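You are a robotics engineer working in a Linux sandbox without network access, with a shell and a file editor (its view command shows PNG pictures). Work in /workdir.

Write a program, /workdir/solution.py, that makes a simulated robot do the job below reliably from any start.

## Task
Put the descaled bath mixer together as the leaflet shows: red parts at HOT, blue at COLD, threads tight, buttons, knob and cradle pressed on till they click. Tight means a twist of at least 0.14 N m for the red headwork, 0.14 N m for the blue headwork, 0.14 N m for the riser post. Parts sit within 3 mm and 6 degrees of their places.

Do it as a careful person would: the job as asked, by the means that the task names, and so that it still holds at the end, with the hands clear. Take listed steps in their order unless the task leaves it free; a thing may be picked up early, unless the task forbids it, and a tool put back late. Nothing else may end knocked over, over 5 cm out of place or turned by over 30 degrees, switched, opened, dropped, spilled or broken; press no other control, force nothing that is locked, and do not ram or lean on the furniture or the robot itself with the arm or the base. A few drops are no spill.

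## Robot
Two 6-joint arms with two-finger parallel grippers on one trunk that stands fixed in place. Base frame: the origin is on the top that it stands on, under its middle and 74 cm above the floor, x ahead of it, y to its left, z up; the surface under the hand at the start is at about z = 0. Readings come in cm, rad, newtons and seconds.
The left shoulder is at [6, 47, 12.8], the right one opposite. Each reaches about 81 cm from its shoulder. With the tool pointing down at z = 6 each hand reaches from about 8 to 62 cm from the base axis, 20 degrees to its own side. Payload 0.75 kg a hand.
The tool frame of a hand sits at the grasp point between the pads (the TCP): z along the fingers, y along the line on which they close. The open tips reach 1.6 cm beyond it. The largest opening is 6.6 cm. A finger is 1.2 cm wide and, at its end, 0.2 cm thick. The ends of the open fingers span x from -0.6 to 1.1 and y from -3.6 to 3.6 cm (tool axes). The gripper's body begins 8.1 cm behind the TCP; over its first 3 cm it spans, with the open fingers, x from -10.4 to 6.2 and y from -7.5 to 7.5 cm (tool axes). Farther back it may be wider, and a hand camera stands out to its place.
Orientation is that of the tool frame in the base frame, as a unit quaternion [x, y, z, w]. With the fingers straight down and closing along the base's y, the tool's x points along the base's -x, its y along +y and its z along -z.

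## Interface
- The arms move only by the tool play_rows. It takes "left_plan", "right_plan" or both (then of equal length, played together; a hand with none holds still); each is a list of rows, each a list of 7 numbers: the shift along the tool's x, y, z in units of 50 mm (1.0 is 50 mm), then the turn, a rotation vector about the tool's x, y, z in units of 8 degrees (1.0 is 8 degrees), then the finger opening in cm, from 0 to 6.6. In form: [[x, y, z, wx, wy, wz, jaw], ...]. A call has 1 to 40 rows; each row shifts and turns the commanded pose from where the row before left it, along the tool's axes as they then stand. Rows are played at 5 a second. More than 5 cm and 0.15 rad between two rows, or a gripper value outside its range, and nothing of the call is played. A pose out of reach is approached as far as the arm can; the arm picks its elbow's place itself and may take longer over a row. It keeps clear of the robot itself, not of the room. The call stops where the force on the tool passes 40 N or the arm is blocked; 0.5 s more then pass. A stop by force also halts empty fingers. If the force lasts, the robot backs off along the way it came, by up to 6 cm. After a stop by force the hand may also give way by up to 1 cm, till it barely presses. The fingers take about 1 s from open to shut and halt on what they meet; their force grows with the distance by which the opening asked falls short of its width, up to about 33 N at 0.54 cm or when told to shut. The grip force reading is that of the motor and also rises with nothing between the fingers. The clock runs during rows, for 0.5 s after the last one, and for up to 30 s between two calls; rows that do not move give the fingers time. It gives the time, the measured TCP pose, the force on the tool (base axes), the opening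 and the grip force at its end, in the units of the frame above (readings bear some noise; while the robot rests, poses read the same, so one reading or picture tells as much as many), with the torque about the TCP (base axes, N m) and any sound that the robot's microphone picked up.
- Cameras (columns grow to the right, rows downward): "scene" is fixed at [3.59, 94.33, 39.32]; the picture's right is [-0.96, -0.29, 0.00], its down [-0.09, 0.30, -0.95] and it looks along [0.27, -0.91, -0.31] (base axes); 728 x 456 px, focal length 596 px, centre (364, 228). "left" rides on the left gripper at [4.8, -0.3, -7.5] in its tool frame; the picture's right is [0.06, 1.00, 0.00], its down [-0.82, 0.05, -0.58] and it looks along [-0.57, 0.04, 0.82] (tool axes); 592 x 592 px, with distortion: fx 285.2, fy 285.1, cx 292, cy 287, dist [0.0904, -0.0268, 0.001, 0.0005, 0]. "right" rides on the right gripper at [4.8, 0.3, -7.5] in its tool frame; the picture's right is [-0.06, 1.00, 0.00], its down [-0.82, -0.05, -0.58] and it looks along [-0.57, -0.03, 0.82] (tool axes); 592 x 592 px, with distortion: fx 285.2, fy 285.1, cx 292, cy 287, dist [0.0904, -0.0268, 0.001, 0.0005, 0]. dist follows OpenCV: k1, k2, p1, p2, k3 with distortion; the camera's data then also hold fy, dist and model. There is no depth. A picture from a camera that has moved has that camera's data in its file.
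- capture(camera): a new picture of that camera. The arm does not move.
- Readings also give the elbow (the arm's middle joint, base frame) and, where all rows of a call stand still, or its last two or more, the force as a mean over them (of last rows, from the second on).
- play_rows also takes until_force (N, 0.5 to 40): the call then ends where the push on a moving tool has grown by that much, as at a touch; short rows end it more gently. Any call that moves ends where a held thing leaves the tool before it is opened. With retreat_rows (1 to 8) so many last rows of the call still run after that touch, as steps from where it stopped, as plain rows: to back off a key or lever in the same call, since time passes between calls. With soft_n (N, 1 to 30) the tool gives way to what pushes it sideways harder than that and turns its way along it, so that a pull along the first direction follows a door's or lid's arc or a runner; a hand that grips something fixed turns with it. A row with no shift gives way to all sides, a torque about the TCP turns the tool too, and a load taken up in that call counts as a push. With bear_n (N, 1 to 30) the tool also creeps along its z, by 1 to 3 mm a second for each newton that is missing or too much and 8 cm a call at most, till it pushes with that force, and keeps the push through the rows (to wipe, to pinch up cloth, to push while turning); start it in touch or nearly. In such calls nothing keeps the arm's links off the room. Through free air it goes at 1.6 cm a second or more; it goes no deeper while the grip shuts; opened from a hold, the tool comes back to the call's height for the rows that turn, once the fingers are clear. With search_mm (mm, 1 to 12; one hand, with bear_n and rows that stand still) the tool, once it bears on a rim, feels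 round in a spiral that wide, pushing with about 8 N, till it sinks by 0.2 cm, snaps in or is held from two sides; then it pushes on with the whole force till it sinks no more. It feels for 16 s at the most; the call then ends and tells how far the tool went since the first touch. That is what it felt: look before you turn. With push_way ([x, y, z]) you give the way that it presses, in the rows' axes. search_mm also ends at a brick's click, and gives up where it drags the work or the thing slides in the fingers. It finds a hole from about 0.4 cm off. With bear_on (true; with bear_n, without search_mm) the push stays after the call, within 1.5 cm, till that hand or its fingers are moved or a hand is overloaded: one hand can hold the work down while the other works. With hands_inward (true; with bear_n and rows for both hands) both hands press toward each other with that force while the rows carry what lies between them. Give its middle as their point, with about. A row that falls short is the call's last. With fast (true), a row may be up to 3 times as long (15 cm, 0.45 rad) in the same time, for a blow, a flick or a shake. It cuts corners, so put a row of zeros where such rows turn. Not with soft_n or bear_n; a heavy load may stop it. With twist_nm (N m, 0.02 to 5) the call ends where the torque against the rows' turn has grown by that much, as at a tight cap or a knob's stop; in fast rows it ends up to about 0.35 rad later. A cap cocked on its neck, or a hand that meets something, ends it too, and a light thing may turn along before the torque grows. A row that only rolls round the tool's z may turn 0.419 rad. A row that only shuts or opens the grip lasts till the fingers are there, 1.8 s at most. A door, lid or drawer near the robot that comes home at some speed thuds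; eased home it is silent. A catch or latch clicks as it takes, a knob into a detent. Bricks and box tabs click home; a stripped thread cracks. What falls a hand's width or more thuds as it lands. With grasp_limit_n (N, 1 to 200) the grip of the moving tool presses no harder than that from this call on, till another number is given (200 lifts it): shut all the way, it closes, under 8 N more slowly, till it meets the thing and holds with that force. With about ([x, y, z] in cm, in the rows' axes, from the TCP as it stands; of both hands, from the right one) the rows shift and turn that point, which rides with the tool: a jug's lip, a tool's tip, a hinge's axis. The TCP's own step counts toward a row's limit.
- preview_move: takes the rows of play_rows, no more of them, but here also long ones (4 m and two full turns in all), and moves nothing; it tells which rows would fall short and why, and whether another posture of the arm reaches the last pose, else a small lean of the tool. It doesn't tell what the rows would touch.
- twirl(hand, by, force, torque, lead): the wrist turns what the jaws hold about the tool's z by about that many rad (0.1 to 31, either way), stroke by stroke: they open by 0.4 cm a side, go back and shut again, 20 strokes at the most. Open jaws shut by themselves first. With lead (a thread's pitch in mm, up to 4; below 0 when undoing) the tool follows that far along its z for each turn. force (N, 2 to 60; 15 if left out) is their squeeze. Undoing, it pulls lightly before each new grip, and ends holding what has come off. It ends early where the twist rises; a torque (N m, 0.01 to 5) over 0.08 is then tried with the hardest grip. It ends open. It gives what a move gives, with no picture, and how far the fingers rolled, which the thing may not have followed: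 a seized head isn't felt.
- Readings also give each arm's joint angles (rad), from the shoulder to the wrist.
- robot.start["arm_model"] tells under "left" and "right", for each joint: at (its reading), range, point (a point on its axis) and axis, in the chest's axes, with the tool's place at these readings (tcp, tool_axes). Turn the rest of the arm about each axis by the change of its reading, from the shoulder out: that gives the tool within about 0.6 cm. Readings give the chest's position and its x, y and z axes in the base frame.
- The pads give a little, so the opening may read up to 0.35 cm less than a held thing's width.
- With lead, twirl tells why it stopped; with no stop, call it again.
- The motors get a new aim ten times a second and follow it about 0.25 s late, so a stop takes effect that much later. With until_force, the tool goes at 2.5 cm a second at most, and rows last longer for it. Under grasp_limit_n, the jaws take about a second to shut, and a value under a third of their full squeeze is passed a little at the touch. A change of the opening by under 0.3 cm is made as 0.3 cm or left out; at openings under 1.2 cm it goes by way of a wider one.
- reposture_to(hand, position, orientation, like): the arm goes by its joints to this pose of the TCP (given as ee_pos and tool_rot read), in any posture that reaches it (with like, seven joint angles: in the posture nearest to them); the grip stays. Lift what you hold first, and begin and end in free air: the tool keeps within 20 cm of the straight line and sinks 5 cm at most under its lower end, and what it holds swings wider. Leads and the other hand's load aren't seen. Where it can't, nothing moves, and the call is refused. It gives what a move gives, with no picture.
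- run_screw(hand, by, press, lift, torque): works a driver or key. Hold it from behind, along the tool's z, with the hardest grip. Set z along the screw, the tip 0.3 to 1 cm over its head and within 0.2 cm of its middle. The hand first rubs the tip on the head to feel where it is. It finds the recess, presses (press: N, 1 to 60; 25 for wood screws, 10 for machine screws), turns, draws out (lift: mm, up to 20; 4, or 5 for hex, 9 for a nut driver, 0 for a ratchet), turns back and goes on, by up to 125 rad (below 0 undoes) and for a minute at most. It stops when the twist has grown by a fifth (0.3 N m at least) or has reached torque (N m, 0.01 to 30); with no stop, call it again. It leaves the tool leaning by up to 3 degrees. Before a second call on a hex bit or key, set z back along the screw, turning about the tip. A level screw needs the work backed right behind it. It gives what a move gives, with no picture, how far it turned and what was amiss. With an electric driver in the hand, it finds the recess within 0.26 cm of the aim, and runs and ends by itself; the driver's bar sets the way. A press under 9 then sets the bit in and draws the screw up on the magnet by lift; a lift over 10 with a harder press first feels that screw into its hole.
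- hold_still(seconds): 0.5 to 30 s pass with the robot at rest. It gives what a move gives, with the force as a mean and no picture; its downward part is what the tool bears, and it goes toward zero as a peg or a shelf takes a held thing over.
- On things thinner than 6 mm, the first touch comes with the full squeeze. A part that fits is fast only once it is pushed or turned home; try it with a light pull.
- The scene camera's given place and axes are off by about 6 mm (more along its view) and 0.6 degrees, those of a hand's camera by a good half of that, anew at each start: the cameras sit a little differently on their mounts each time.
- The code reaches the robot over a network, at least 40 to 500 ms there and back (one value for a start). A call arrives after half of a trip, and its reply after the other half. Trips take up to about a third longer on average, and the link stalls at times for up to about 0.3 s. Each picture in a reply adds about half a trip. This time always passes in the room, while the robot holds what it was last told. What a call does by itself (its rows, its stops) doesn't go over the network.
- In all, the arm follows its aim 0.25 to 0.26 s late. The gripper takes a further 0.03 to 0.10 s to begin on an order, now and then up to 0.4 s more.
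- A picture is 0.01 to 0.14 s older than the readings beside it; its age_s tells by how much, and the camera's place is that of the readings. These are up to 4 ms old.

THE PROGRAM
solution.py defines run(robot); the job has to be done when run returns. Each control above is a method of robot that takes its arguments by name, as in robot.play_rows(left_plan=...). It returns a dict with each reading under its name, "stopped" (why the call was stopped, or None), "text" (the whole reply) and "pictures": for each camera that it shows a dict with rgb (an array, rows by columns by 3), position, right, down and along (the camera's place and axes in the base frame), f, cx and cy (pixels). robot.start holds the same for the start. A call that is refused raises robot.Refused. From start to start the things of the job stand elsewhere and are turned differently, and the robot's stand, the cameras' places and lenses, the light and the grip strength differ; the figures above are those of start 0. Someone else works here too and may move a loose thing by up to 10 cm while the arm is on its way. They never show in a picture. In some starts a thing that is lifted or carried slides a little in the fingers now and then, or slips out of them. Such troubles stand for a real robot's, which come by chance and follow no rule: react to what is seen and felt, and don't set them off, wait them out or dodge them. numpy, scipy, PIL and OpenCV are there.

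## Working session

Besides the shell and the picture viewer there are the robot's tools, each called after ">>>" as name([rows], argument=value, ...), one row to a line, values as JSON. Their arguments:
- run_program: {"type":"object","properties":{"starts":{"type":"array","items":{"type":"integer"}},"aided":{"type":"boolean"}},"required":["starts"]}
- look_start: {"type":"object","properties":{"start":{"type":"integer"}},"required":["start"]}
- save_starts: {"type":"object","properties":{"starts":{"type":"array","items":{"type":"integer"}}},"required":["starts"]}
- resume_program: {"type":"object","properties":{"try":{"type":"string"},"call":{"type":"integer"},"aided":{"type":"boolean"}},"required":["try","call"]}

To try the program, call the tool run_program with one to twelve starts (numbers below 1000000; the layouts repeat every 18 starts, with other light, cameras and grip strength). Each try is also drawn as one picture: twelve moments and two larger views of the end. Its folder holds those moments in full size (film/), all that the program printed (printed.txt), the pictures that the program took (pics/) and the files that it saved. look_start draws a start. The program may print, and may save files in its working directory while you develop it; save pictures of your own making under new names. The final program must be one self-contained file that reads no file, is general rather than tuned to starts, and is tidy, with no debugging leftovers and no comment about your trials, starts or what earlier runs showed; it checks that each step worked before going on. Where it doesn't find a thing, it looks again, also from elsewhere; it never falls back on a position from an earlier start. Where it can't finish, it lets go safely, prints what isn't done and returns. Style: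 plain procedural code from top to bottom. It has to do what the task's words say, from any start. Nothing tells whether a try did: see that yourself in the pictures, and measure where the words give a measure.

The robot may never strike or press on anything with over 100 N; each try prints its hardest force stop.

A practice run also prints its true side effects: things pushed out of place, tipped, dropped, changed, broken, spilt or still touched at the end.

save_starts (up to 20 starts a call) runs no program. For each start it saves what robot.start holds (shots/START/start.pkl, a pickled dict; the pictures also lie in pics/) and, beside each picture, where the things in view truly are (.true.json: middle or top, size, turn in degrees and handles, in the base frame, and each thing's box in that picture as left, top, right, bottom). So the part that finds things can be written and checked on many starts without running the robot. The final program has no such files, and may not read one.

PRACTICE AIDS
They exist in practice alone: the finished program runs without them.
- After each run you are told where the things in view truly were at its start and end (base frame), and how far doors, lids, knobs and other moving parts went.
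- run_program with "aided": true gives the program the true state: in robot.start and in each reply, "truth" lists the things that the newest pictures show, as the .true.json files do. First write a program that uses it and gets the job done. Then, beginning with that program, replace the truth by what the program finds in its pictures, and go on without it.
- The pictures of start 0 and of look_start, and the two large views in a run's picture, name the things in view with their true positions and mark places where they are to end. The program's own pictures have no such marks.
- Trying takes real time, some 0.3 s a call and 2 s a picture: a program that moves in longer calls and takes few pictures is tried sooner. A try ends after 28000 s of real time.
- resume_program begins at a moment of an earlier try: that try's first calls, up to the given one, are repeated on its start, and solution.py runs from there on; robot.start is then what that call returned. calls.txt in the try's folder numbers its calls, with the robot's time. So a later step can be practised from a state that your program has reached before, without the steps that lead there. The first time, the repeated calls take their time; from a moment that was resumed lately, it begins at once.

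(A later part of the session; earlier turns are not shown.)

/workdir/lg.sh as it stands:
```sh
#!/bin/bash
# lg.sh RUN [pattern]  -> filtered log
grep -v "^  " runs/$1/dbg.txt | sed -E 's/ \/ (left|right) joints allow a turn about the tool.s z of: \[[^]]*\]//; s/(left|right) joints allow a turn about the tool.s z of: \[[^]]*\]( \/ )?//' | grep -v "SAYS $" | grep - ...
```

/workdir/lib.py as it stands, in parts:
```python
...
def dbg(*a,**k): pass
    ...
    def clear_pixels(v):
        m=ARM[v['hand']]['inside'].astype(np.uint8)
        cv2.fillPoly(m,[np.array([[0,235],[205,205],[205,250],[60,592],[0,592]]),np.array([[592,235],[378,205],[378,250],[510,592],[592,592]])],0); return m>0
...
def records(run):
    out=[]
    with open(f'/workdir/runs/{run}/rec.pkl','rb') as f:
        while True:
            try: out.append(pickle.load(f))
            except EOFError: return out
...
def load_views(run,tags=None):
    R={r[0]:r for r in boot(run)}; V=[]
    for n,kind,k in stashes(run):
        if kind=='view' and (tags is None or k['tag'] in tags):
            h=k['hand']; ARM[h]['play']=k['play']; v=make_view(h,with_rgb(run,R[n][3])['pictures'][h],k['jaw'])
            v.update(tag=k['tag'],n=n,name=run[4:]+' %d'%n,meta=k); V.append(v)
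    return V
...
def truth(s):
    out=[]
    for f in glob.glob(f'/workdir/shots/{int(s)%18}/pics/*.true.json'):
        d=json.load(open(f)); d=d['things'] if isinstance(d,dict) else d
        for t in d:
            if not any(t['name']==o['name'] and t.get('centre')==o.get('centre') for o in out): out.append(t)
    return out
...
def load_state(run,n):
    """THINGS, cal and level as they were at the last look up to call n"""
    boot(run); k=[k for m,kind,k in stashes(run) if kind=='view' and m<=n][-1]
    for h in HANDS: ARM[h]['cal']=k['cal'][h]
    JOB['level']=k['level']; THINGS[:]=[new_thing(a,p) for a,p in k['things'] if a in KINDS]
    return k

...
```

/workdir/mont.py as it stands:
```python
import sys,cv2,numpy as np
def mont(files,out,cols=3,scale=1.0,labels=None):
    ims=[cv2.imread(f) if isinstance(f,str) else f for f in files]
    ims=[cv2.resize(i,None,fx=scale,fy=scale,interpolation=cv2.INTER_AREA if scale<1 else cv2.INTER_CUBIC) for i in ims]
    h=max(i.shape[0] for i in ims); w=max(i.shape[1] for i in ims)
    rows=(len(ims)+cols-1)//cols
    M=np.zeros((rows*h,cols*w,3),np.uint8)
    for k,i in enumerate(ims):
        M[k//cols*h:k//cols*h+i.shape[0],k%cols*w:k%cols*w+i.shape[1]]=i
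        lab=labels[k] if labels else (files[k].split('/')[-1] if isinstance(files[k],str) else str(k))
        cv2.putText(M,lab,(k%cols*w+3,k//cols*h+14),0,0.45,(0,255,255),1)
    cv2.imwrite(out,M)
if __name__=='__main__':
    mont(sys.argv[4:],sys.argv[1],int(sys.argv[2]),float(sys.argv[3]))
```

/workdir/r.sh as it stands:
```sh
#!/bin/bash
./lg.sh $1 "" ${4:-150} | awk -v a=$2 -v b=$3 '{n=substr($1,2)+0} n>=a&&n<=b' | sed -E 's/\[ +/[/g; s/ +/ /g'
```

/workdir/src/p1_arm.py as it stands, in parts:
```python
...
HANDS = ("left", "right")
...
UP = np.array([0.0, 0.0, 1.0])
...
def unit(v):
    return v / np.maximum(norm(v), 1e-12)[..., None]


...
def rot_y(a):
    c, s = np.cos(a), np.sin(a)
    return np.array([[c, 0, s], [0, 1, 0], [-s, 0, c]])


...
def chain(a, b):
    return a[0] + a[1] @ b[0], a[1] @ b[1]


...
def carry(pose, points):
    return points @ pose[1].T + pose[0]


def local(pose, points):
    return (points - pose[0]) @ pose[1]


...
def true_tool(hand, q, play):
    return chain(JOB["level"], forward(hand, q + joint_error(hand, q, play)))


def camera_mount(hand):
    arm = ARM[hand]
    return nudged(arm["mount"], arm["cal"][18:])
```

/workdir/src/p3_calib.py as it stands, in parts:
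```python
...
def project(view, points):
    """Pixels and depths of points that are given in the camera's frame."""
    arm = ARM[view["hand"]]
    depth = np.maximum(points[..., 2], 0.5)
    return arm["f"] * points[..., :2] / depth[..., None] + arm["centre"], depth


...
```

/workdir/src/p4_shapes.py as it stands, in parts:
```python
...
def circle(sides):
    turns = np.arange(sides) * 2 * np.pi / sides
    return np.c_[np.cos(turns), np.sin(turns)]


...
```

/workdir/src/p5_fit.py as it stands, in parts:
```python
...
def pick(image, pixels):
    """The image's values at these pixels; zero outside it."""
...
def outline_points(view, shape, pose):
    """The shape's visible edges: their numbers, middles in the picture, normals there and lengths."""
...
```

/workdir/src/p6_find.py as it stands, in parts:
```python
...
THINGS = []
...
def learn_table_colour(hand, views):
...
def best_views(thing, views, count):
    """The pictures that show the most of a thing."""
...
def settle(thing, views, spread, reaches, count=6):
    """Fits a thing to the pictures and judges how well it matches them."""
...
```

```bash
cd /workdir && sed -i "s/^rules=.*/rules={'single':(9,lambda k:True,0),'all.05':(.05,lambda k:True,0),'all.06':(.06,lambda k:True,0),'all.08':(.08,lambda k:True,0),'cross.06':(.06,lambda k:0 in k,0),'all.05l':(.045,lambda k:True,.005)}/" t_held2.py && python3 t_held2.py | head -6; cat bench.py; python3 - <<'E'
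from lib import *
for s in range(18):
    print(s,[(t['name'].split()[-1],t['tilt']) for t in truth(s) if t.get('tilt',0)>8 and t['name'].split()[-1] in ('jumper','shroud','piston','handle','headwork','button','knob','post','cradle')])
E
```

```text
single | inconsistent 8 {'riser': 4, 'jumper': 2, 'handset': 1, 'button': 1} | off(ok runs) 8 {'riser': 1, 'jumper': 1, 'headwork': 3, 'handset': 3} | off(pecked) 22 {'handle': 5, 'button': 5, 'riser': 7, 'piston': 2, 'jumper': 1, 'knob': 2}
all.05 | inconsistent 8 {'button': 3, 'jumper': 2, 'headwork': 1, 'riser': 1, 'knob': 1} | off(ok runs) 9 {'button': 1, 'handset': 4, 'headwork': 3, 'jumper': 1} | off(pecked) 21 {'handle': 5, 'button': 5, 'riser': 6, 'headwork': 1, 'piston': 2, 'jumper': 1, 'knob': 1}
all.06 | inconsistent 9 {'button': 3, 'jumper': 2, 'headwork': 1, 'riser': 1, 'handset': 1, 'knob': 1} | off(ok runs) 8 {'button': 1, 'handset': 3, 'headwork': 3, 'jumper': 1} | off(pecked) 21 {'handle': 5, 'button': 5, 'riser': 6, 'headwork': 1, 'piston': 2, 'jumper': 1, 'knob': 1}
all.08 | inconsistent 8 {'riser': 2, 'button': 2, 'handset': 1, 'jumper': 2, 'knob': 1} | off(ok runs) 7 {'riser': 1, 'handset': 3, 'jumper': 1, 'headwork': 2} | off(pecked) 20 {'handle': 5, 'button': 5, 'riser': 6, 'piston': 2, 'jumper': 1, 'knob': 1}
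cross.06 | inconsistent 7 {'headwork': 1, 'button': 2, 'jumper': 2, 'riser': 1, 'knob': 1} | off(ok runs) 10 {'button': 1, 'handset': 3, 'headwork': 5, 'jumper': 1} | off(pecked) 22 {'handle': 5, 'button': 5, 'riser': 8, 'piston': 2, 'jumper': 1, 'knob': 1}
all.05l | inconsistent 7 {'riser': 1, 'button': 2, 'jumper': 2, 'headwork': 1, 'knob': 1} | off(ok runs) 9 {'button': 1, 'handset': 4, 'headwork': 3, 'jumper': 1} | off(pecked) 22 {'handle': 5, 'button': 5, 'riser': 7, 'headwork': 1, 'piston': 2, 'jumper': 1, 'knob': 1}
from lib import *
import lib
NAMES={'mixer':'bath mixer body','jumper':'washer jumper','shroud':'bell shroud','piston':'diverter piston','handle':'cross handle','handset':'shower handset','red button':'red index button','blue button':'blue index button','knob':'diverter knob','riser':'riser post','cradle':'handset cradle'}
RUNS={s:'007_start%d'%s for s in (0,1,2,3,5,7,9,11)}; RUNS.update({s:'010_start%d'%s for s in (4,6,8,10,12,13)})
for d in sorted(glob.glob('/workdir/runs/0*_start*')):
    r=os.path.basename(d); s=int(r.split('start')[1])
    if int(r[:3])>11 and s not in RUNS and os.path.exists(d+'/stash.pkl'): RUNS[s]=r
def strip(T): return [dict(t,shape=None if t['kind'] in KINDS else t['shape']) for t in T]
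def dress(T): return [dict(t,shape=t['shape'] or KINDS[t['kind']][0]) for t in T]
def world0(s):
    run=RUNS[s]; JOB['level']=ORIGIN; THINGS.clear(); V=load_any(run); f=f'runs/{run}/slabs.pkl'
    for h in HANDS: learn_table_colour(h,[v for v in V if v['hand']==h])
    if not os.path.exists(f):
        find(SLABS,V,*TABLE); level_world(V); find_leaflet(); pickle.dump((strip(THINGS),JOB['level'],[v['camera'] for v in V]),open(f,'wb'))
    T,JOB['level'],C=pickle.load(open(f,'rb')); THINGS[:]=dress(T)
    for v,c in zip(V,C): v['camera']=c
    return V
def judge(s):
    out=[]
    for t in THINGS:
        c=[(norm(middle_of(t)-o['centre']),o) for o in truth(s) if o['name']==NAMES.get(t['kind'],t['kind'])]
        if c and t['kind']!='mixer':
            d,o=min(c,key=lambda x:x[0]); a=deg(angle(t['pose'][1][:,2],UP))
            if d>1.3 or abs(a-o['tilt'])>8 and t['kind']!='piston' or t['match']<0.55: out.append('%s d%.1f t%d/%d m%.2f'%(t['kind'],d,a,o['tilt'],t['match']))
    return out
if __name__=='__main__':
    f=open('find%s.txt'%sys.argv[1],'w')
    def dbg(*a,**k): print(*[('%.2f'%x if isinstance(x,(float,np.floating)) else x) for x in a],file=f,flush=True)
    lib.dbg=dbg
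    for s in map(int,sys.argv[1:]):
        V=world0(s); dbg('START',s); t=time.time(); m=find([x['kind'] for x in STEPS],V,*TABLE)
        pickle.dump((strip(THINGS),JOB['level'],{h:ARM[h]['cal'] for h in HANDS}),open(f'runs/{RUNS[s]}/found.pkl','wb'))
        print(s,'%.0fs'%(time.time()-t),'missing',m,judge(s),flush=True)
0 [('shroud', 13), ('shroud', 21), ('headwork', 98), ('headwork', 90)]
1 [('shroud', 18), ('jumper', 104), ('handle', 33), ('headwork', 90), ('headwork', 90), ('post', 96)]
2 [('jumper', 104), ('headwork', 90), ('button', 28)]
3 [('jumper', 28), ('headwork', 90), ('headwork', 101)]
4 [('headwork', 90), ('button', 30), ('headwork', 90), ('button', 31)]
5 [('headwork', 90), ('headwork', 90), ('post', 90)]
6 [('jumper', 104), ('shroud', 17), ('headwork', 90), ('button', 88)]
7 [('shroud', 17), ('piston', 90), ('handle', 26), ('headwork', 90), ('headwork', 90), ('post', 101)]
8 [('shroud', 16), ('headwork', 90), ('headwork', 90)]
9 [('headwork', 90), ('headwork', 90), ('knob', 90), ('post', 91)]
10 [('jumper', 104), ('shroud', 17), ('headwork', 90), ('headwork', 90)]
11 [('shroud', 13), ('headwork', 90), ('headwork', 90), ('button', 26), ('post', 96)]
12 [('shroud', 17), ('headwork', 90), ('headwork', 101), ('post', 96)]
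13 [('jumper', 26), ('headwork', 101), ('post', 96)]
14 [('button', 90), ('headwork', 90)]
15 [('jumper', 104), ('headwork', 101), ('headwork', 90)]
16 [('headwork', 90), ('headwork', 90), ('button', 88)]
17 [('piston', 90), ('headwork', 90), ('headwork', 90)]
```

```bash
cd /workdir && cat > t_knob.py <<'E'
from lib import *
import re
def ev(t,views):
    views=best_views(t,views,10)
    L=sum((np.minimum(outline_points(v,t['shape'],t['pose'])[3],8)/8).sum() for v in views); return L
def dark(t,views):
    """how much darker the middle of each end is than the ring round it"""
    out=[]
    for z,way in ((0,-1),(2.2,1)):
        r=[]
        for v in views:
            c=carry(t['pose'],z*UP); cs=unit(v['camera'][0]-c)@t['pose'][1][:,2]*way
            P=project(v,local(v['camera'],carry(t['pose'],np.c_[np.vstack([.12*circle(8),.6*circle(8)]),np.full(16,z)])))[0]
            if cs>0.35 and pick(clear_pixels(v),P).all():
                g=np.log(pick(v['rgb'],P).mean(1)+5); r.append(np.median(g[8:])-np.median(g[:8]))
        out.append(np.array(r))
    return out
for run in ['014_start45','015_start117','015_start108','015_start110','015_start112','015_start114']:
    A=load_views(run); S=[v for v in A if v['tag']=='survey']; k=load_state(run,[v['n'] for v in A if v['tag']=='look'][0])
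    L=open(f'runs/{run}/dbg.txt').read(); m=re.search(r'\[(\d+) \S+ part knob',L)
    for v in A: v['camera']=chain(true_tool(v['hand'],v['q'],v['play']),camera_mount(v['hand']))
    for h in HANDS: learn_table_colour(h,[v for v in S if v['hand']==h])
    t=[t for t in THINGS if t['kind']=='knob'][0]
    for views in [S]+([[v for v in A if v['n']==int(m.group(1))]] if m else []):
        a=settle(dict(t),views,[.3]*3+[.15]*3,(.35,.2,.1),10); b=settle(dict(t,pose=chain(a['pose'],(2.2*UP,rot_y(np.pi)))),views,[.3]*3+[.15]*3,(.35,.2,.1),10)
        print(run,len(views),'as is %.2f %.0f'%(a['match'],ev(a,views)),'flipped %.2f %.0f'%(b['match'],ev(b,views)),dark(a,views),dark(b,views))
E
python3 t_knob.py
```

```text
Traceback (most recent call last):
  File "/workdir/t_knob.py", line 23, in <module>
    t=[t for t in THINGS if t['kind']=='knob'][0]
      ~~~~~~~~~~~~~~~~~~~~~~~~~~~~~~~~~~~~~~~~^^^
IndexError: list index out of range
```

```bash
cd /workdir && sed -i "s/for run in \['014_start45',/for run in [/" t_knob.py && python3 t_knob.py
```

```text
015_start117 18 as is 0.66 131 flipped 0.65 129 [array([0.  , 0.03, 0.02]), array([0.57, 0.63, 0.24])] [array([0.69, 0.63, 0.22]), array([0.01, 0.05, 0.01])]
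015_start117 1 as is 0.65 45 flipped 0.63 51 [array([], dtype=float64), array([0.58])] [array([0.58]), array([], dtype=float64)]
015_start108 18 as is 0.64 112 flipped 0.56 120 [array([], dtype=float64), array([-0.01, -0.01,  0.01, -0.  , -0.  ,  0.  , -0.02,  0.  ])] [array([-0.01, -0.  ,  0.01, -0.  , -0.  , -0.  ,  0.  ]), array([], dtype=float64)]
015_start108 1 as is 0.63 33 flipped 0.56 31 [array([], dtype=float64), array([0.08])] [array([0.03]), array([], dtype=float64)]
015_start110 18 as is 0.67 112 flipped 0.51 123 [array([], dtype=float64), array([ 0.  ,  0.  , -0.  ,  0.02,  0.  ,  0.  , -0.02])] [array([-0.  ,  0.  ,  0.  ,  0.01,  0.  , -0.  , -0.05]), array([], dtype=float64)]
015_start110 1 as is 0.66 34 flipped 0.55 32 [array([], dtype=float64), array([0.01])] [array([-0.02]), array([], dtype=float64)]
015_start112 18 as is 0.64 112 flipped 0.49 125 [array([], dtype=float64), array([-0., -0., -0.,  0., -0.,  0., -0.])] [array([-0., -0.,  0., -0., -0.,  0.]), array([], dtype=float64)]
015_start112 1 as is 0.48 35 flipped 0.54 32 [array([], dtype=float64), array([0.])] [array([0.]), array([], dtype=float64)]
015_start114 18 as is 0.64 90 flipped 0.52 101 [array([], dtype=float64), array([ 0.  , -0.  ,  0.  ,  0.  , -0.02])] [array([0., 0., 0., 0.]), array([], dtype=float64)]
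015_start114 1 as is 0.51 34 flipped 0.53 31 [array([], dtype=float64), array([-0.])] [array([0.]), array([], dtype=float64)]
```

```bash
cd /workdir && for r in 014_start36 014_start39 014_start41 014_start45 014_start29 014_start48 015_start111; do echo $r; ./lg.sh $r "." 150 | awk '/PLAN cradle/{f=1} /PLAN handset/{f=0} f' | grep -E "PLAN|TURN|HEARD|TRUE seated|seat\?" | cut -c1-80; done;  ./r.sh 015_start115 526 573 150 | grep -v mixer; python3 - <<'E'
from lib import *
for r in records('015_start115'):
    if 562<=r[0]<=572 or 647<=r[0]<=652: print(r[0],r[1],r[3].get('right_torque'),r[3].get('right_joint angles'),r[3].get('left_torque'),r[3].get('left_joint angles'),r[3].get('right_grasp_force'))
E
```

```text
014_start36
[291 520s] PLAN cradle 4.63 cradle direct right (0, 0, -20) [ 31.46 -31.43   3.0
[321 565s] TRUE seated cradle [-0.06  0.   17.8 ] tilt 0 yaw 1 mixer [33.7, 4.1,
[321 565s] seat? [-0.08 -0.03  0.19] [0.24 0.71]
[321 565s] TURN cradle 2.15 -39.4
[334 590s] TRUE seated cradle [ 0.04  0.01 17.8 ] tilt 0 yaw 39 mixer [33.7, 4.1
[342 610s] seat? [0.01 0.01 0.1 ] [ 0.81 51.61]
[342 610s] TURN cradle 1.03 51.6
[353 641s] TRUE seated cradle [-0.06  0.   17.8 ] tilt 0 yaw 0 mixer [33.7, 4.1,
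[353 641s] seat? [ 0.02 -0.01  0.04] [1.1  0.41]
[355 645s] TRUE seated cradle [-0.06  0.   17.8 ] tilt 0 yaw 0 mixer [33.7, 4.1,
[361 655s] HEARD snap
[365 659s] TRUE seated cradle [-0.06  0.   17.7 ] tilt 0 yaw 1 mixer [33.7, 4.1,
[365 659s] seat? [-0.04  0.01  0.01] [1.32 1.48]
014_start39
[282 581s] PLAN cradle 3.46 cradle direct right (0, 0, -20) [ 41.7  -33.47   3.0
[312 632s] TRUE seated cradle [ 0.02  0.08 17.8 ] tilt 0 yaw 178 mixer [35.4, 1.
[312 632s] seat? [-0.03 -0.    0.13] [ 0.29 -1.4 ]
[312 632s] TURN cradle 1.72 -41.5
[324 657s] TRUE seated cradle [ 0.02  0.08 17.8 ] tilt 0 yaw -141 mixer [35.4, 1
[332 674s] seat? [-0.05  0.01  0.07] [ 0.19 39.88]
[332 674s] TURN cradle 1.47 39.9
[343 701s] TRUE seated cradle [ 0.02  0.08 17.8 ] tilt 0 yaw -180 mixer [35.4, 1
[343 701s] seat? [-0.03  0.03  0.09] [ 0.4  -0.36]
[345 707s] TRUE seated cradle [ 0.02  0.08 17.8 ] tilt 0 yaw -180 mixer [35.4, 1
[351 718s] HEARD snap
[355 723s] TRUE seated cradle [ 0.02  0.08 17.7 ] tilt 0 yaw -180 mixer [35.4, 1
[355 723s] seat? [ 0.03  0.01 -0.01] [1.85 1.07]
014_start41
[300 581s] PLAN cradle 3.38 cradle direct right (0, 0, -20) [ 30.34 -34.35   3.0
[328 629s] TRUE seated cradle [-0.06  0.   17.8 ] tilt 0 yaw -3 mixer [32.9, 1.3
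[328 629s] seat? [-0.07 -0.01  0.14] [ 0.24 -3.09]
[328 629s] TURN cradle 5.05 37
[339 644s] TRUE seated cradle [-0.06  0.   17.8 ] tilt 0 yaw -40 mixer [32.9, 1.
[348 673s] seat? [-0.03 -0.02  0.06] [  0.36 -39.81]
[348 673s] TURN cradle 3.87 -39.8
[360 712s] TRUE seated cradle [-0.07  0.1  17.8 ] tilt 0 yaw 0 mixer [32.9, 1.3,
[360 712s] seat? [-0.05 -0.05  0.12] [0.42 0.24]
[362 719s] TRUE seated cradle [-0.07  0.1  17.8 ] tilt 0 yaw 0 mixer [32.9, 1.3,
[367 728s] HEARD snap
[371 732s] TRUE seated cradle [-0.06  0.   17.7 ] tilt 0 yaw 0 mixer [32.9, 1.3,
[371 732s] seat? [ 0.08 -0.08 -0.04] [1.95 0.49]
014_start45
[311 615s] PLAN cradle 3.48 cradle direct right (0, 0, -20) [ 33.29 -33.4    3.0
[332 655s] TRUE seated cradle [ 0.    0.01 17.8 ] tilt 0 yaw -1 mixer [29.9, 2.5
[332 655s] seat? [-0.05 -0.06  0.12] [ 0.54 -0.82]
[332 655s] TURN cradle 1.14 -40.9
[345 682s] TRUE seated cradle [-0.1   0.02 17.8 ] tilt 0 yaw 40 mixer [29.9, 2.5
[353 702s] seat? [-0.   -0.01  0.04] [ 0.43 39.57]
[353 702s] TURN cradle 0.625 39.6
[364 734s] TRUE seated cradle [-0.1   0.02 17.8 ] tilt 0 yaw -1 mixer [29.9, 2.5
[364 734s] seat? [-0.01 -0.06  0.06] [ 0.24 -0.56]
[366 738s] TRUE seated cradle [-0.1   0.02 17.8 ] tilt 0 yaw -1 mixer [29.9, 2.5
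[372 749s] HEARD snap
[376 754s] TRUE seated cradle [ 0.    0.01 17.7 ] tilt 0 yaw 0 mixer [29.9, 2.5,
[376 754s] seat? [ 0.03 -0.02  0.02] [ 0.36 -0.57]
014_start29
[276 506s] PLAN cradle 0.651 cradle direct right (0, 0, -10) [ 28.05 -33.93   3.
[301 544s] HEARD snap
[305 549s] TRUE seated cradle [ 0.  -0.  17.7] tilt 0 yaw 0 mixer [25.8, 0.7, 4.
[305 549s] seat? [-0.03  0.01 -0.  ] [0.56 0.41]
[305 549s] TURN cradle 1.36 40.5
[317 574s] TRUE seated cradle [ 0.  -0.  17.7] tilt 0 yaw 2 mixer [25.8, 0.7, 4.
[325 588s] seat? [-0.01 -0.01 -0.12] [0.07 2.29]
014_start48
[376 787s] PLAN cradle 0.145 cradle direct right (0, 0, 0) [ 38.89 -38.4    3.03
[398 827s] TRUE seated cradle [-0.01  0.12 17.8 ] tilt 0 yaw 1 mixer [30.1, -3.9
[398 827s] seat? [ 0.06  0.02 -0.  ] [1.04 0.32]
[398 827s] TURN cradle 0.618 -39.8
[410 851s] TRUE seated cradle [-0.01  0.12 17.8 ] tilt 0 yaw 40 mixer [30.1, -3.
[419 876s] seat? [ 0.02 -0.03  0.  ] [ 1.34 39.67]
[419 876s] TURN cradle 0.371 39.7
[432 905s] TRUE seated cradle [-0.02  0.02 17.8 ] tilt 0 yaw 0 mixer [30.1, -3.9
[432 905s] seat? [ 0.01 -0.03  0.04] [ 0.6 -0.1]
[434 910s] TRUE seated cradle [-0.02  0.02 17.8 ] tilt 0 yaw 0 mixer [30.1, -3.9
[440 921s] HEARD snap
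[444 927s] TRUE seated cradle [-0.01  0.12 17.7 ] tilt 0 yaw -1 mixer [30.1, -3.
[444 927s] seat? [-0.   -0.05  0.07] [ 0.29 -0.39]
015_start111
[584 1073s] PLAN cradle 3.49 cradle direct right (0, 0, -20) [ 41.63 -33.45   3.
[611 1117s] seat? [0.03 0.07 0.1 ] [0.25 5.07]
[611 1117s] TURN cradle 1.7 5.07
[625 1142s] seat? [0.   0.03 0.  ] [0.28 0.43]
[632 1154s] HEARD snap
[636 1159s] seat? [-0.02  0.01 -0.05] [0.56 1.35]
[526 1052s] part riser [-0.25 0.33 -0.36 -0.05 -0.08 0.62] [0.71 0.99 1. ]
[526 1052s] DONE 15 None
[526 1052s] PLAN cradle 3.55 cradle direct right (0, 0, -20) [41.23 -38.9 3.03]
[528 1059s] part cradle [0.41 0.58 0.05 0.39 -0.07 -0.21] [0.64 1. 1. ]
[530 1062s] at part [0.03 0.06 0.22] [0.7 -0.4 1.3]
[531 1064s] opening 1.75
[534 1070s] held [-0.51 0.03 -1.29 -0.01 -0.14 -0.05] [0.6 1. 1. ]
[535 1072s] bring 2.10 [0.03 0.52 -3.94] [7.5 6.9 2.2]
[536 1072s] held [0.35 -0.03 -0.77 0.13 0.31 -0.15] [0.62 1. 1. ]
[537 1073s] bring 1.50 [-2.01 1.21 -0.55] [5.7 6.7 3.1]
[538 1074s] bring 1.50 [1.27 -0.78 -0.04] [1.2 1.3 2.5]
[539 1076s] bring 0.70 [0.12 -0.06 1.28] [6.8 5.6 2. ]
[540 1077s] bring 0.20 [0.13 0.08 1.68] [6.3 5.4 2.6]
[541 1079s] bring -0.30 [-0. 0.08 4.07] [6. 4.7 2.7]
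[542 1081s] push 12 [-0.38 -0.52 -0.3 ] [1.3 10.9 8.7]
[543 1083s] push 18 [-0.34 -1.86 -2.22] [0.1 10.9 15.1]
[544 1084s] push 24 [0.33 -6.54 -10.15] [0.5 9. 20. ]
[548 1089s] part cradle [-0.44 0.24 0.51 0.45 0.28 2.16] [0.64 1. 1. ]
[548 1089s] seat? [-0.03 -0.04 0.05] [0.54 3.27]
[548 1089s] PRESS 1.85 right [0.19 0.34 -0.92]
[550 1096s] part cradle [-0.97 -0.57 0.9 -0.25 3.14 1.54] [0.61 1. 1. ]
[555 1105s] push 16 [-0.65 -1.75 -0.28] [5.9 11.6 20.6]
[556 1107s] HEARD snap
[556 1107s] push 22 [-1.97 -4.23 -0.83] [5.8 12.2 26. ]
[560 1112s] part cradle [-0.12 -0.19 0.5 0.38 -0.48 -0.64] [0.59 1. 1. ]
[560 1112s] seat? [0.02 -0.01 0.05] [0.62 3.87]
[560 1112s] TURN cradle 5.71 3.87
[562 1119s] part cradle [-0.24 0.29 -0.33 -0.14 0.67 -0.3 ] [0.65 1. 1. ]
[565 1124s] at part [-1.21 1.18 -0.05] [-3. -3.8 -0.3]
[566 1125s] opening 1.75
[567 1125s] held [0.11 0.05 -0.56 -0.14 0.41 -0.23] [0.62 1. 1. ]
[572 1131s] part cradle [0.55 0.98 0.24 0.56 0.12 2.86] [0.65 1. 1. ]
[572 1131s] seat? [-0.09 0.07 0.02] [0.58 4.12]
[572 1131s] TURN cradle 7.19 4.12
562 capture None None None None None
563 play_rows [-0.09, 0.03, 0.02] [0.819, 0.627, 0.0, 0.698, 0.316, 1.676, -0.897] [0.01, 0.03, -0.02] [0.073, -0.675, 0.0, 2.128, 0.007, 1.723, 0.019] 0.1
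564 play_rows [-0.14, 0.09, 0.02] [0.819, 0.583, 0.0, 0.857, 0.323, 1.56, -0.934] [0.02, 0.06, 0.01] [0.073, -0.675, 0.0, 2.128, 0.007, 1.723, 0.019] 0.1
565 play_rows [0.04, -0.03, -0.03] [0.819, 0.583, 0.0, 0.853, 0.326, 1.562, -0.934] [0.02, 0.05, 0.01] [0.073, -0.675, 0.0, 2.128, 0.007, 1.723, 0.019] 0.0
566 play_rows [0.1, -0.16, 0.0] [0.817, 0.586, 0.0, 0.846, 0.325, 1.566, -0.929] [0.02, 0.02, 0.01] [0.073, -0.675, 0.0, 2.128, 0.007, 1.723, 0.019] 31.2
567 capture None None None None None
568 play_rows [-0.05, 0.08, 0.18] [0.82, 0.572, 0.0, 0.874, 0.314, 1.538, -0.88] [0.01, 0.02, 0.0] [0.073, -0.675, 0.0, 2.128, 0.007, 1.723, 0.019] 31.2
569 play_rows [-0.03, -0.02, 0.02] [0.822, 0.571, 0.0, 0.874, 0.314, 1.536, -0.878] [0.0, 0.02, 0.0] [0.073, -0.675, 0.0, 2.128, 0.007, 1.723, 0.019] 30.9
570 play_rows [-0.09, 0.05, 0.04] [0.822, 0.571, 0.0, 0.874, 0.318, 1.531, -0.878] [0.0, 0.09, 0.03] [0.073, -0.675, 0.0, 2.128, 0.007, 1.723, 0.019] 0.0
571 play_rows [0.09, -0.1, -0.06] [0.822, 0.623, 0.0, 0.667, 0.321, 1.682, -0.831] [0.03, 0.0, 0.02] [0.073, -0.675, 0.0, 2.128, 0.007, 1.723, 0.019] 0.1
572 capture None None None None None
647 play_rows [0.0, -0.13, -0.05] [0.038, -0.668, 0.0, 2.128, 0.049, 1.751, 0.061] [0.15, 0.07, -0.04] [0.913, 0.51, 0.0, 1.026, 0.236, 1.168, -0.541] 0.1
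648 play_rows [0.03, -0.12, -0.04] [0.038, -0.668, 0.0, 2.128, 0.049, 1.751, 0.061] [0.11, 0.13, -0.04] [0.911, 0.506, 0.0, 1.028, 0.236, 1.164, -0.543] 0.0
649 capture None None None None None
650 play_rows [0.04, -0.16, 0.02] [0.038, -0.668, 0.0, 2.128, 0.049, 1.751, 0.061] [0.77, -0.23, 0.85] [0.902, 0.515, 0.0, 1.011, 0.267, 1.185, -0.588] 0.1
651 play_rows [0.01, -0.12, -0.01] [0.038, -0.668, 0.0, 2.128, 0.049, 1.751, 0.061] [0.43, -0.14, 0.18] [0.901, 0.515, 0.0, 1.012, 0.269, 1.185, -0.586] 0.1
652 play_rows [0.01, -0.14, 0.01] [0.038, -0.668, 0.0, 2.128, 0.049, 1.751, 0.061] [0.1, 0.02, -0.01] [0.901, 0.515, 0.0, 1.012, 0.274, 1.183, -0.586] 0.0
```

```bash
cd /workdir && wc -l src/*.py && cat src/p1_arm.py src/p2_motion.py
```

```text
   198 src/p1_arm.py
   175 src/p2_motion.py
   217 src/p3_calib.py
   167 src/p4_shapes.py
   176 src/p5_fit.py
   320 src/p6_find.py
   313 src/p7_plan.py
   192 src/p8_see.py
   473 src/p9_job.py
  2231 total
"""Puts the bath mixer together with two arms and their hand cameras.

Lengths are in cm and angles in rad.  A pose is a pair (position, rotation matrix).
"""
from functools import lru_cache
from itertools import product

import cv2
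import numpy as np
from scipy.linalg import block_diag
from scipy.spatial import cKDTree
from scipy.spatial.transform import Rotation

HANDS = ("left", "right")
OPEN = 6.6
UP = np.array([0.0, 0.0, 1.0])
EYE = np.eye(3)
DOWN = np.diag([-1.0, 1.0, -1.0])
ORIGIN = (np.zeros(3), EYE)
ARM = {hand: {} for hand in HANDS}
JOB = {"level": ORIGIN, "tried": [], "clicks": 0, "searches": 0, "fitted": {}}


class Setback(Exception):
    """Something did not go as planned; the step goes on from how things then stand."""


# ---------------------------------------------------------------- geometry

def vec(*values):
    return np.array(values, float)


def norm(v):
    return np.linalg.norm(v, axis=-1)


def unit(v):
    return v / np.maximum(norm(v), 1e-12)[..., None]


def rot_x(a):
    c, s = np.cos(a), np.sin(a)
    return np.array([[1, 0, 0], [0, c, -s], [0, s, c]])


def rot_y(a):
    c, s = np.cos(a), np.sin(a)
    return np.array([[c, 0, s], [0, 1, 0], [-s, 0, c]])


def rot_z(a):
    c, s = np.cos(a), np.sin(a)
    return np.array([[c, -s, 0], [s, c, 0], [0, 0, 1]])


def rot(v):
    return cv2.Rodrigues(np.array(v, float))[0]


def rotvec(R):
    return Rotation.from_matrix(R).as_rotvec()


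def swing(a, b):
    """The shortest rotation that takes direction a to direction b."""
    axis = np.cross(a, b)
    if norm(axis) < 1e-9:
        return EYE if a @ b > 0 else rot(np.pi * unit(np.cross(a, vec(0.6, 0.7, 0.4))))
    return rot(unit(axis) * np.arctan2(norm(axis), a @ b))


def levelled(R):
    return swing(R[:, 2], UP) @ R


def angle(a, b):
    return np.arctan2(norm(np.cross(a, b)), a @ b)


def chain(a, b):
    return a[0] + a[1] @ b[0], a[1] @ b[1]


def inverse(a):
    return -a[1].T @ a[0], a[1].T


def carry(pose, points):
    return points @ pose[1].T + pose[0]


def local(pose, points):
    return (points - pose[0]) @ pose[1]


def shifted(pose, by):
    return pose[0] + by, pose[1]


def nudged(pose, step):
    return pose[0] + step[:3], rot(step[3:]) @ pose[1]


def gap(a, b):
    """The shift and the turn that lead from pose b to pose a."""
    return np.r_[a[0] - b[0], rotvec(a[1] @ b[1].T)]


def lever(r):
    """Maps a shift and a turn about some point to those about a point r away from it."""
    A = np.eye(6)
    A[:3, 3:] = np.cross(EYE, r).T
    return A


# ---------------------------------------------------------------- the arms' kinematics

def read_arm_model(start):
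    for hand in HANDS:
        model = start["arm_model"][hand]
        used = [j for j in range(7) if any(model["axis"][j])]
        frame, points, signs = ORIGIN, [], []
        for j, way in zip(used, (2, 1, 1, 2, 1, 2)):
            point, axis = vec(*model["point"][j]), unit(vec(*model["axis"][j]))
            points.append(carry(frame, point))
            signs.append(np.sign(frame[1][way] @ axis))
            back = rot(-axis * model["at"][j])
            frame = chain(frame, (point - back @ point, back))
        limits = np.array(model["range"])[used]
        ARM[hand].update(
            shoulder=vec(*start["chest position"]) + points[1], upper=(points[2] - points[1]) * vec(1, 0, 1),
            fore=norm(points[4] - points[2]), hand=norm(carry(frame, vec(*model["tcp"])) - points[4]),
            used=used, signs=vec(*signs), low=limits[:, 0], high=limits[:, 1],
            cal=np.zeros(24), play=np.zeros(6), finger_shift=np.zeros(3))


def links(hand, q):
    """The tool's pose, and each joint's axis and a point on it."""
    arm = ARM[hand]
    waist = rot_z(q[0])
    elbow = arm["shoulder"] + waist @ rot_y(q[1]) @ arm["upper"]
    fore = waist @ rot_y(q[1] + q[2]) @ rot_z(q[3])
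    wrist = elbow + arm["fore"] * fore[:, 2]
    R = fore @ rot_y(q[4]) @ rot_z(q[5])
    axes = np.array([UP, waist[:, 1], waist[:, 1], fore[:, 2], fore[:, 1], R[:, 2]])
    points = np.array([arm["shoulder"], arm["shoulder"], elbow, wrist, wrist, wrist])
    return (wrist + arm["hand"] * R[:, 2], R), axes, points


def forward(hand, q):
    return links(hand, q)[0]


def jacobian(hand, q, point=None):
    pose, axes, points = links(hand, q)
    return np.vstack([np.cross(axes, (pose[0] if point is None else point) - points).T, axes.T])


def solve(hand, pose):
    """The joint angles for a tool pose, elbow up; None when it is too far."""
    arm = ARM[hand]
    w = pose[0] - arm["hand"] * pose[1][:, 2] - arm["shoulder"]
    upper, fore = norm(arm["upper"]), arm["fore"]
    c = (w @ w - upper ** 2 - fore ** 2) / (2 * upper * fore)
    if abs(c) > 1:
        return None
    bend, crank = np.arccos(c), np.arctan2(arm["upper"][0], arm["upper"][2])
    waist = np.arctan2(w[1], w[0])
    lift = np.arctan2(np.hypot(w[0], w[1]), w[2]) - np.arctan2(fore * np.sin(bend), upper + fore * c)
    M = (rot_z(waist) @ rot_y(lift + bend)).T @ pose[1]
    return vec(waist, lift - crank, bend + crank, np.arctan2(M[1, 2], M[0, 2]),
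               np.arccos(np.clip(M[2, 2], -1, 1)), np.arctan2(M[2, 1], -M[2, 0]))


def weight_torques(hand, q):
    """Roughly what the arm's own weight loads each joint with, in N m."""
    pose, axes, points = links(hand, q)
    spots = np.array([0.3 * points[1] + 0.7 * points[2], 0.65 * points[2] + 0.35 * points[3],
                      0.15 * points[2] + 0.85 * points[3], carry(pose, vec(0, 0, -15)), carry(pose, vec(-1, 0, -10))])
    kilos = np.triu(np.ones((6, 5)), -1) * vec(0.8, 0.3, 0.4, 0.1, 0.6)
    moments = kilos @ spots - kilos.sum(1)[:, None] * points
    return 0.0981 * (moments[:, 0] * axes[:, 1] - moments[:, 1] * axes[:, 0])


def joint_error(hand, q, play):
    """How far the joints truly are from their readings: offset, sag under weight, and backlash."""
    cal = ARM[hand]["cal"]
    return cal[:6] + cal[6:12] * weight_torques(hand, q) + cal[12:18] * play


def true_tool(hand, q, play):
    return chain(JOB["level"], forward(hand, q + joint_error(hand, q, play)))


def camera_mount(hand):
    arm = ARM[hand]
    return nudged(arm["mount"], arm["cal"][18:])


# ---------------------------------------------------------------- moving the arms
# The joints are soft and have friction: a joint only follows once its command is a band's width
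# ahead of it.  "lag" is how far each command is ahead, and every move makes up for it.

STIFFNESS = vec(43, 265, 227, 10.4, 37, 10.4)


def friction(hand, q):
    """The middle and the half width of the band by which each command may lead its joint."""
    load = weight_torques(hand, q)
    return (vec(0, -2.9 * load[1], 0, 22 * load[3], 5 * load[4], 0) / 1000,
            vec(1.7, 8.5 + 1.7 * abs(load[1]), 5.5, 1.8, 3.0, 3.5) / 1000)


def take_readings(reply):
    for hand in HANDS:
        arm = ARM[hand]
        q = solve(hand, read_pose(hand, reply))
        joints = vec(*reply[hand + "_joint angles"])[arm["used"]] * arm["signs"]
        q = joints if q is None or abs(q - joints).max() > 0.02 else q
        arm["play"] = np.clip(arm["play"] + (q - arm.get("q", q)) / 0.003, -1, 1)
        arm.update(q=q, opening=reply[hand + "_opening"], force=vec(*reply[hand + "_ft_force"]),
                   torque=vec(*reply[hand + "_torque"]))
    JOB["clicks"] += any(sound in str(reply.get("heard")) for sound in ("snap", "click"))
    reply.get("heard") and dbg("HEARD", reply["heard"])  #DEV


def tool(hand):
    """Where the tool truly is."""
    return true_tool(hand, ARM[hand]["q"], ARM[hand]["play"])


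def joints_for(hand, pose):
    """The joint readings at which the tool truly is at this pose."""
    q = solve(hand, chain(inverse(JOB["level"]), pose))
    if q is None:
        return None
    return q - joint_error(hand, q - ARM[hand]["cal"][:6], ARM[hand]["play"])


def send(hand, aims, jaw=None, **options):
    """Plays a row for each commanded set of joint angles."""
    arm = ARM[hand]
    arm["jaw"] = arm["jaw"] if jaw is None else float(np.clip(jaw, 0, OPEN))
    last = commanded(hand)
    pose, rows = forward(hand, last), []
    for aim in aims:
        whole = gap(forward(hand, aim), pose)
        count = int(max(norm(whole[:3]) / 4.0, norm(whole[3:]) / 0.125)) + 1
        if abs(aim - last)[:5].max() < 1e-9:
            count = int(abs(aim - last)[5] / 0.3) + 1
        for k in range(1, count + 1):
            new = forward(hand, last + (aim - last) * k / count)
            step = chain(inverse(pose), new)
            rows.append([*map(float, np.r_[step[0] / 5, np.degrees(rotvec(step[1])) / 8]), arm["jaw"]])
            pose = new
        last = aim
    for k in range(0, len(rows), 40):
        try:
            reply = JOB["robot"].play_rows(**{hand + "_plan": rows[k:k + 40]}, **options)
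        except JOB["robot"].Refused as refusal:
            raise Setback(f"a move was refused: {refusal}")
        take_readings(reply)
        arm["lag"] = np.zeros(6) if reply["stopped"] else last - arm["q"] - friction(hand, arm["q"])[0]
        reply["stopped"] and dbg("stopped", reply["stopped"])  #DEV
        if reply["stopped"] and options:
            return False
        if reply["stopped"] or arm["held"] and arm["opening"] < arm["squeezed"] / 2:
            raise Setback(reply["stopped"] or "the part slipped out")
    return True


def follow(hand, path, jaw=None, rest=1, free=True):
    """Takes the joints through a list of readings, making up for their friction."""
    arm = ARM[hand]
    at, aims = arm["q"].copy(), []
    side = np.clip(arm["lag"] / friction(hand, at)[1], -1, 1)
    moved = np.zeros(6, bool)
    for q in path:
        moves = abs(q - at) > 0.0006
        side, at, moved = np.where(moves, np.sign(q - at), side), np.where(moves, q, at), moved | moves
        middle, band = friction(hand, at)
        aims.append(at + middle + side * band)
    start = arm["q"]
    send(hand, aims + aims[-1:] * rest, jaw)
    dbg("follow", hand, np.round(1000 * (arm["q"] - start)), np.round(1000 * (arm["q"] - at), 1), level=2)  #DEV
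    if free:
        went = moved & (abs(arm["q"] - start) > 0.0012) | (abs(arm["lag"]) > band) & (abs(arm["lag"]) < band + 0.02)
        arm["lag"] = np.where(went, np.where(moved, side, np.sign(arm["lag"])) * band, arm["lag"])


def joint_line(hand, start, end):
    count = 1
    while True:
        path = [start + (end - start) * k / count for k in range(count + 1)]
        poses = [forward(hand, q) for q in path]
        steps = np.array([gap(a, b) for a, b in zip(poses, poses[1:])])
        over = max(norm(steps[:, :3]).max() / 3.2, norm(steps[:, 3:]).max() / 0.11)
        if over <= 1:
            return path[1:]
        count = max(count + 1, int(count * over))


def straight_line(hand, start, end, step=1.5):
    """Joint readings along a straight line between two true poses; None where it leaves the arm's reach."""
    whole = gap(end, start)
    count = int(max(norm(whole[:3]) / step, norm(whole[3:]) / 0.08)) + 1
    path = [joints_for(hand, nudged(start, whole * k / count)) for k in range(1, count + 1)]
    return None if any(q is None for q in path) else path


def commanded(hand):
    return ARM[hand]["q"] + friction(hand, ARM[hand]["q"])[0] + ARM[hand]["lag"]


def slide(hand, pose, step=1.0, **manner):
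    """Moves the tool straight to a pose; tells by how much it misses it."""
    path = straight_line(hand, tool(hand), pose, step)
    if path is None:
        raise Setback("a pose is out of reach")
    follow(hand, path, **manner)
    return tool(hand)[0] - pose[0]


def rise(hand, height):
    """Lifts the tool straight up, or from the shoulder where the arm does not reach that far."""
    q = ARM[hand]["q"]
    for straight in (height, height / 2, height / 4, 0):
        pose = shifted(tool(hand), straight * UP) if ARM[hand]["held"] else backed_off(tool(hand), straight)
        if strain(hand, pose) < np.inf or not straight:
            path = straight_line(hand, tool(hand), pose) or [q]
            swung = joint_line(hand, path[-1], path[-1] - vec(0, (height - straight) / 45, 0, 0, 0, 0))
            return follow(hand, path + swung)


def push(hand, force, point):
    """Leans on what the tool touches at a point, by leading the joints as far as that force bends them."""
    q = ARM[hand]["q"]
    middle, band = friction(hand, q)
    torques = jacobian(hand, q, point + forward(hand, q)[0] - tool(hand)[0])[:3].T @ force / 100
    start, end = commanded(hand), q + middle + torques / STIFFNESS + band / 2 * np.tanh(torques / STIFFNESS / band)
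    send(hand, [start + (end - start) * min(k / 4, 1) for k in range(1, 7)])


def relax(hand):
    """Takes the load off what the tool touches."""
    send(hand, [commanded(hand) - ARM[hand]["lag"]])


def set_jaw(hand, opening):
    send(hand, [commanded(hand)] * 2, opening)


def look(hand):
    reply = JOB["robot"].capture(camera=hand)
    view = make_view(hand, reply["pictures"][hand], ARM[hand]["opening"])
    stash("view", tag="look" if THINGS else "survey", hand=hand, q=view["q"], play=view["play"], jaw=view["jaw"], grip=ARM[hand].get("grip"), held=ARM[hand]["held"] and ARM[hand]["held"]["kind"], things=[(t["kind"], t["pose"]) for t in THINGS], cal={h: ARM[h]["cal"] for h in HANDS}, level=JOB["level"])  #DEV
    return view


def begin(robot):
    JOB["robot"] = robot
    read_arm_model(robot.start)
    take_readings(robot.start)
    for hand in HANDS:
        read_camera(hand, robot.start)
        ARM[hand].update(lag=np.zeros(6), jaw=min(OPEN, ARM[hand]["opening"]), held=None)


def camera_at(hand, place, yaw, lean=0.0, side=0.0):
    """The tool pose with the camera at a place, looking toward yaw, leaning up and sideways."""
    R = rot_z(yaw) @ rot_y(-lean) @ rot_x(side) @ DOWN
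    return place - R @ ARM[hand]["mount"][0], R
```

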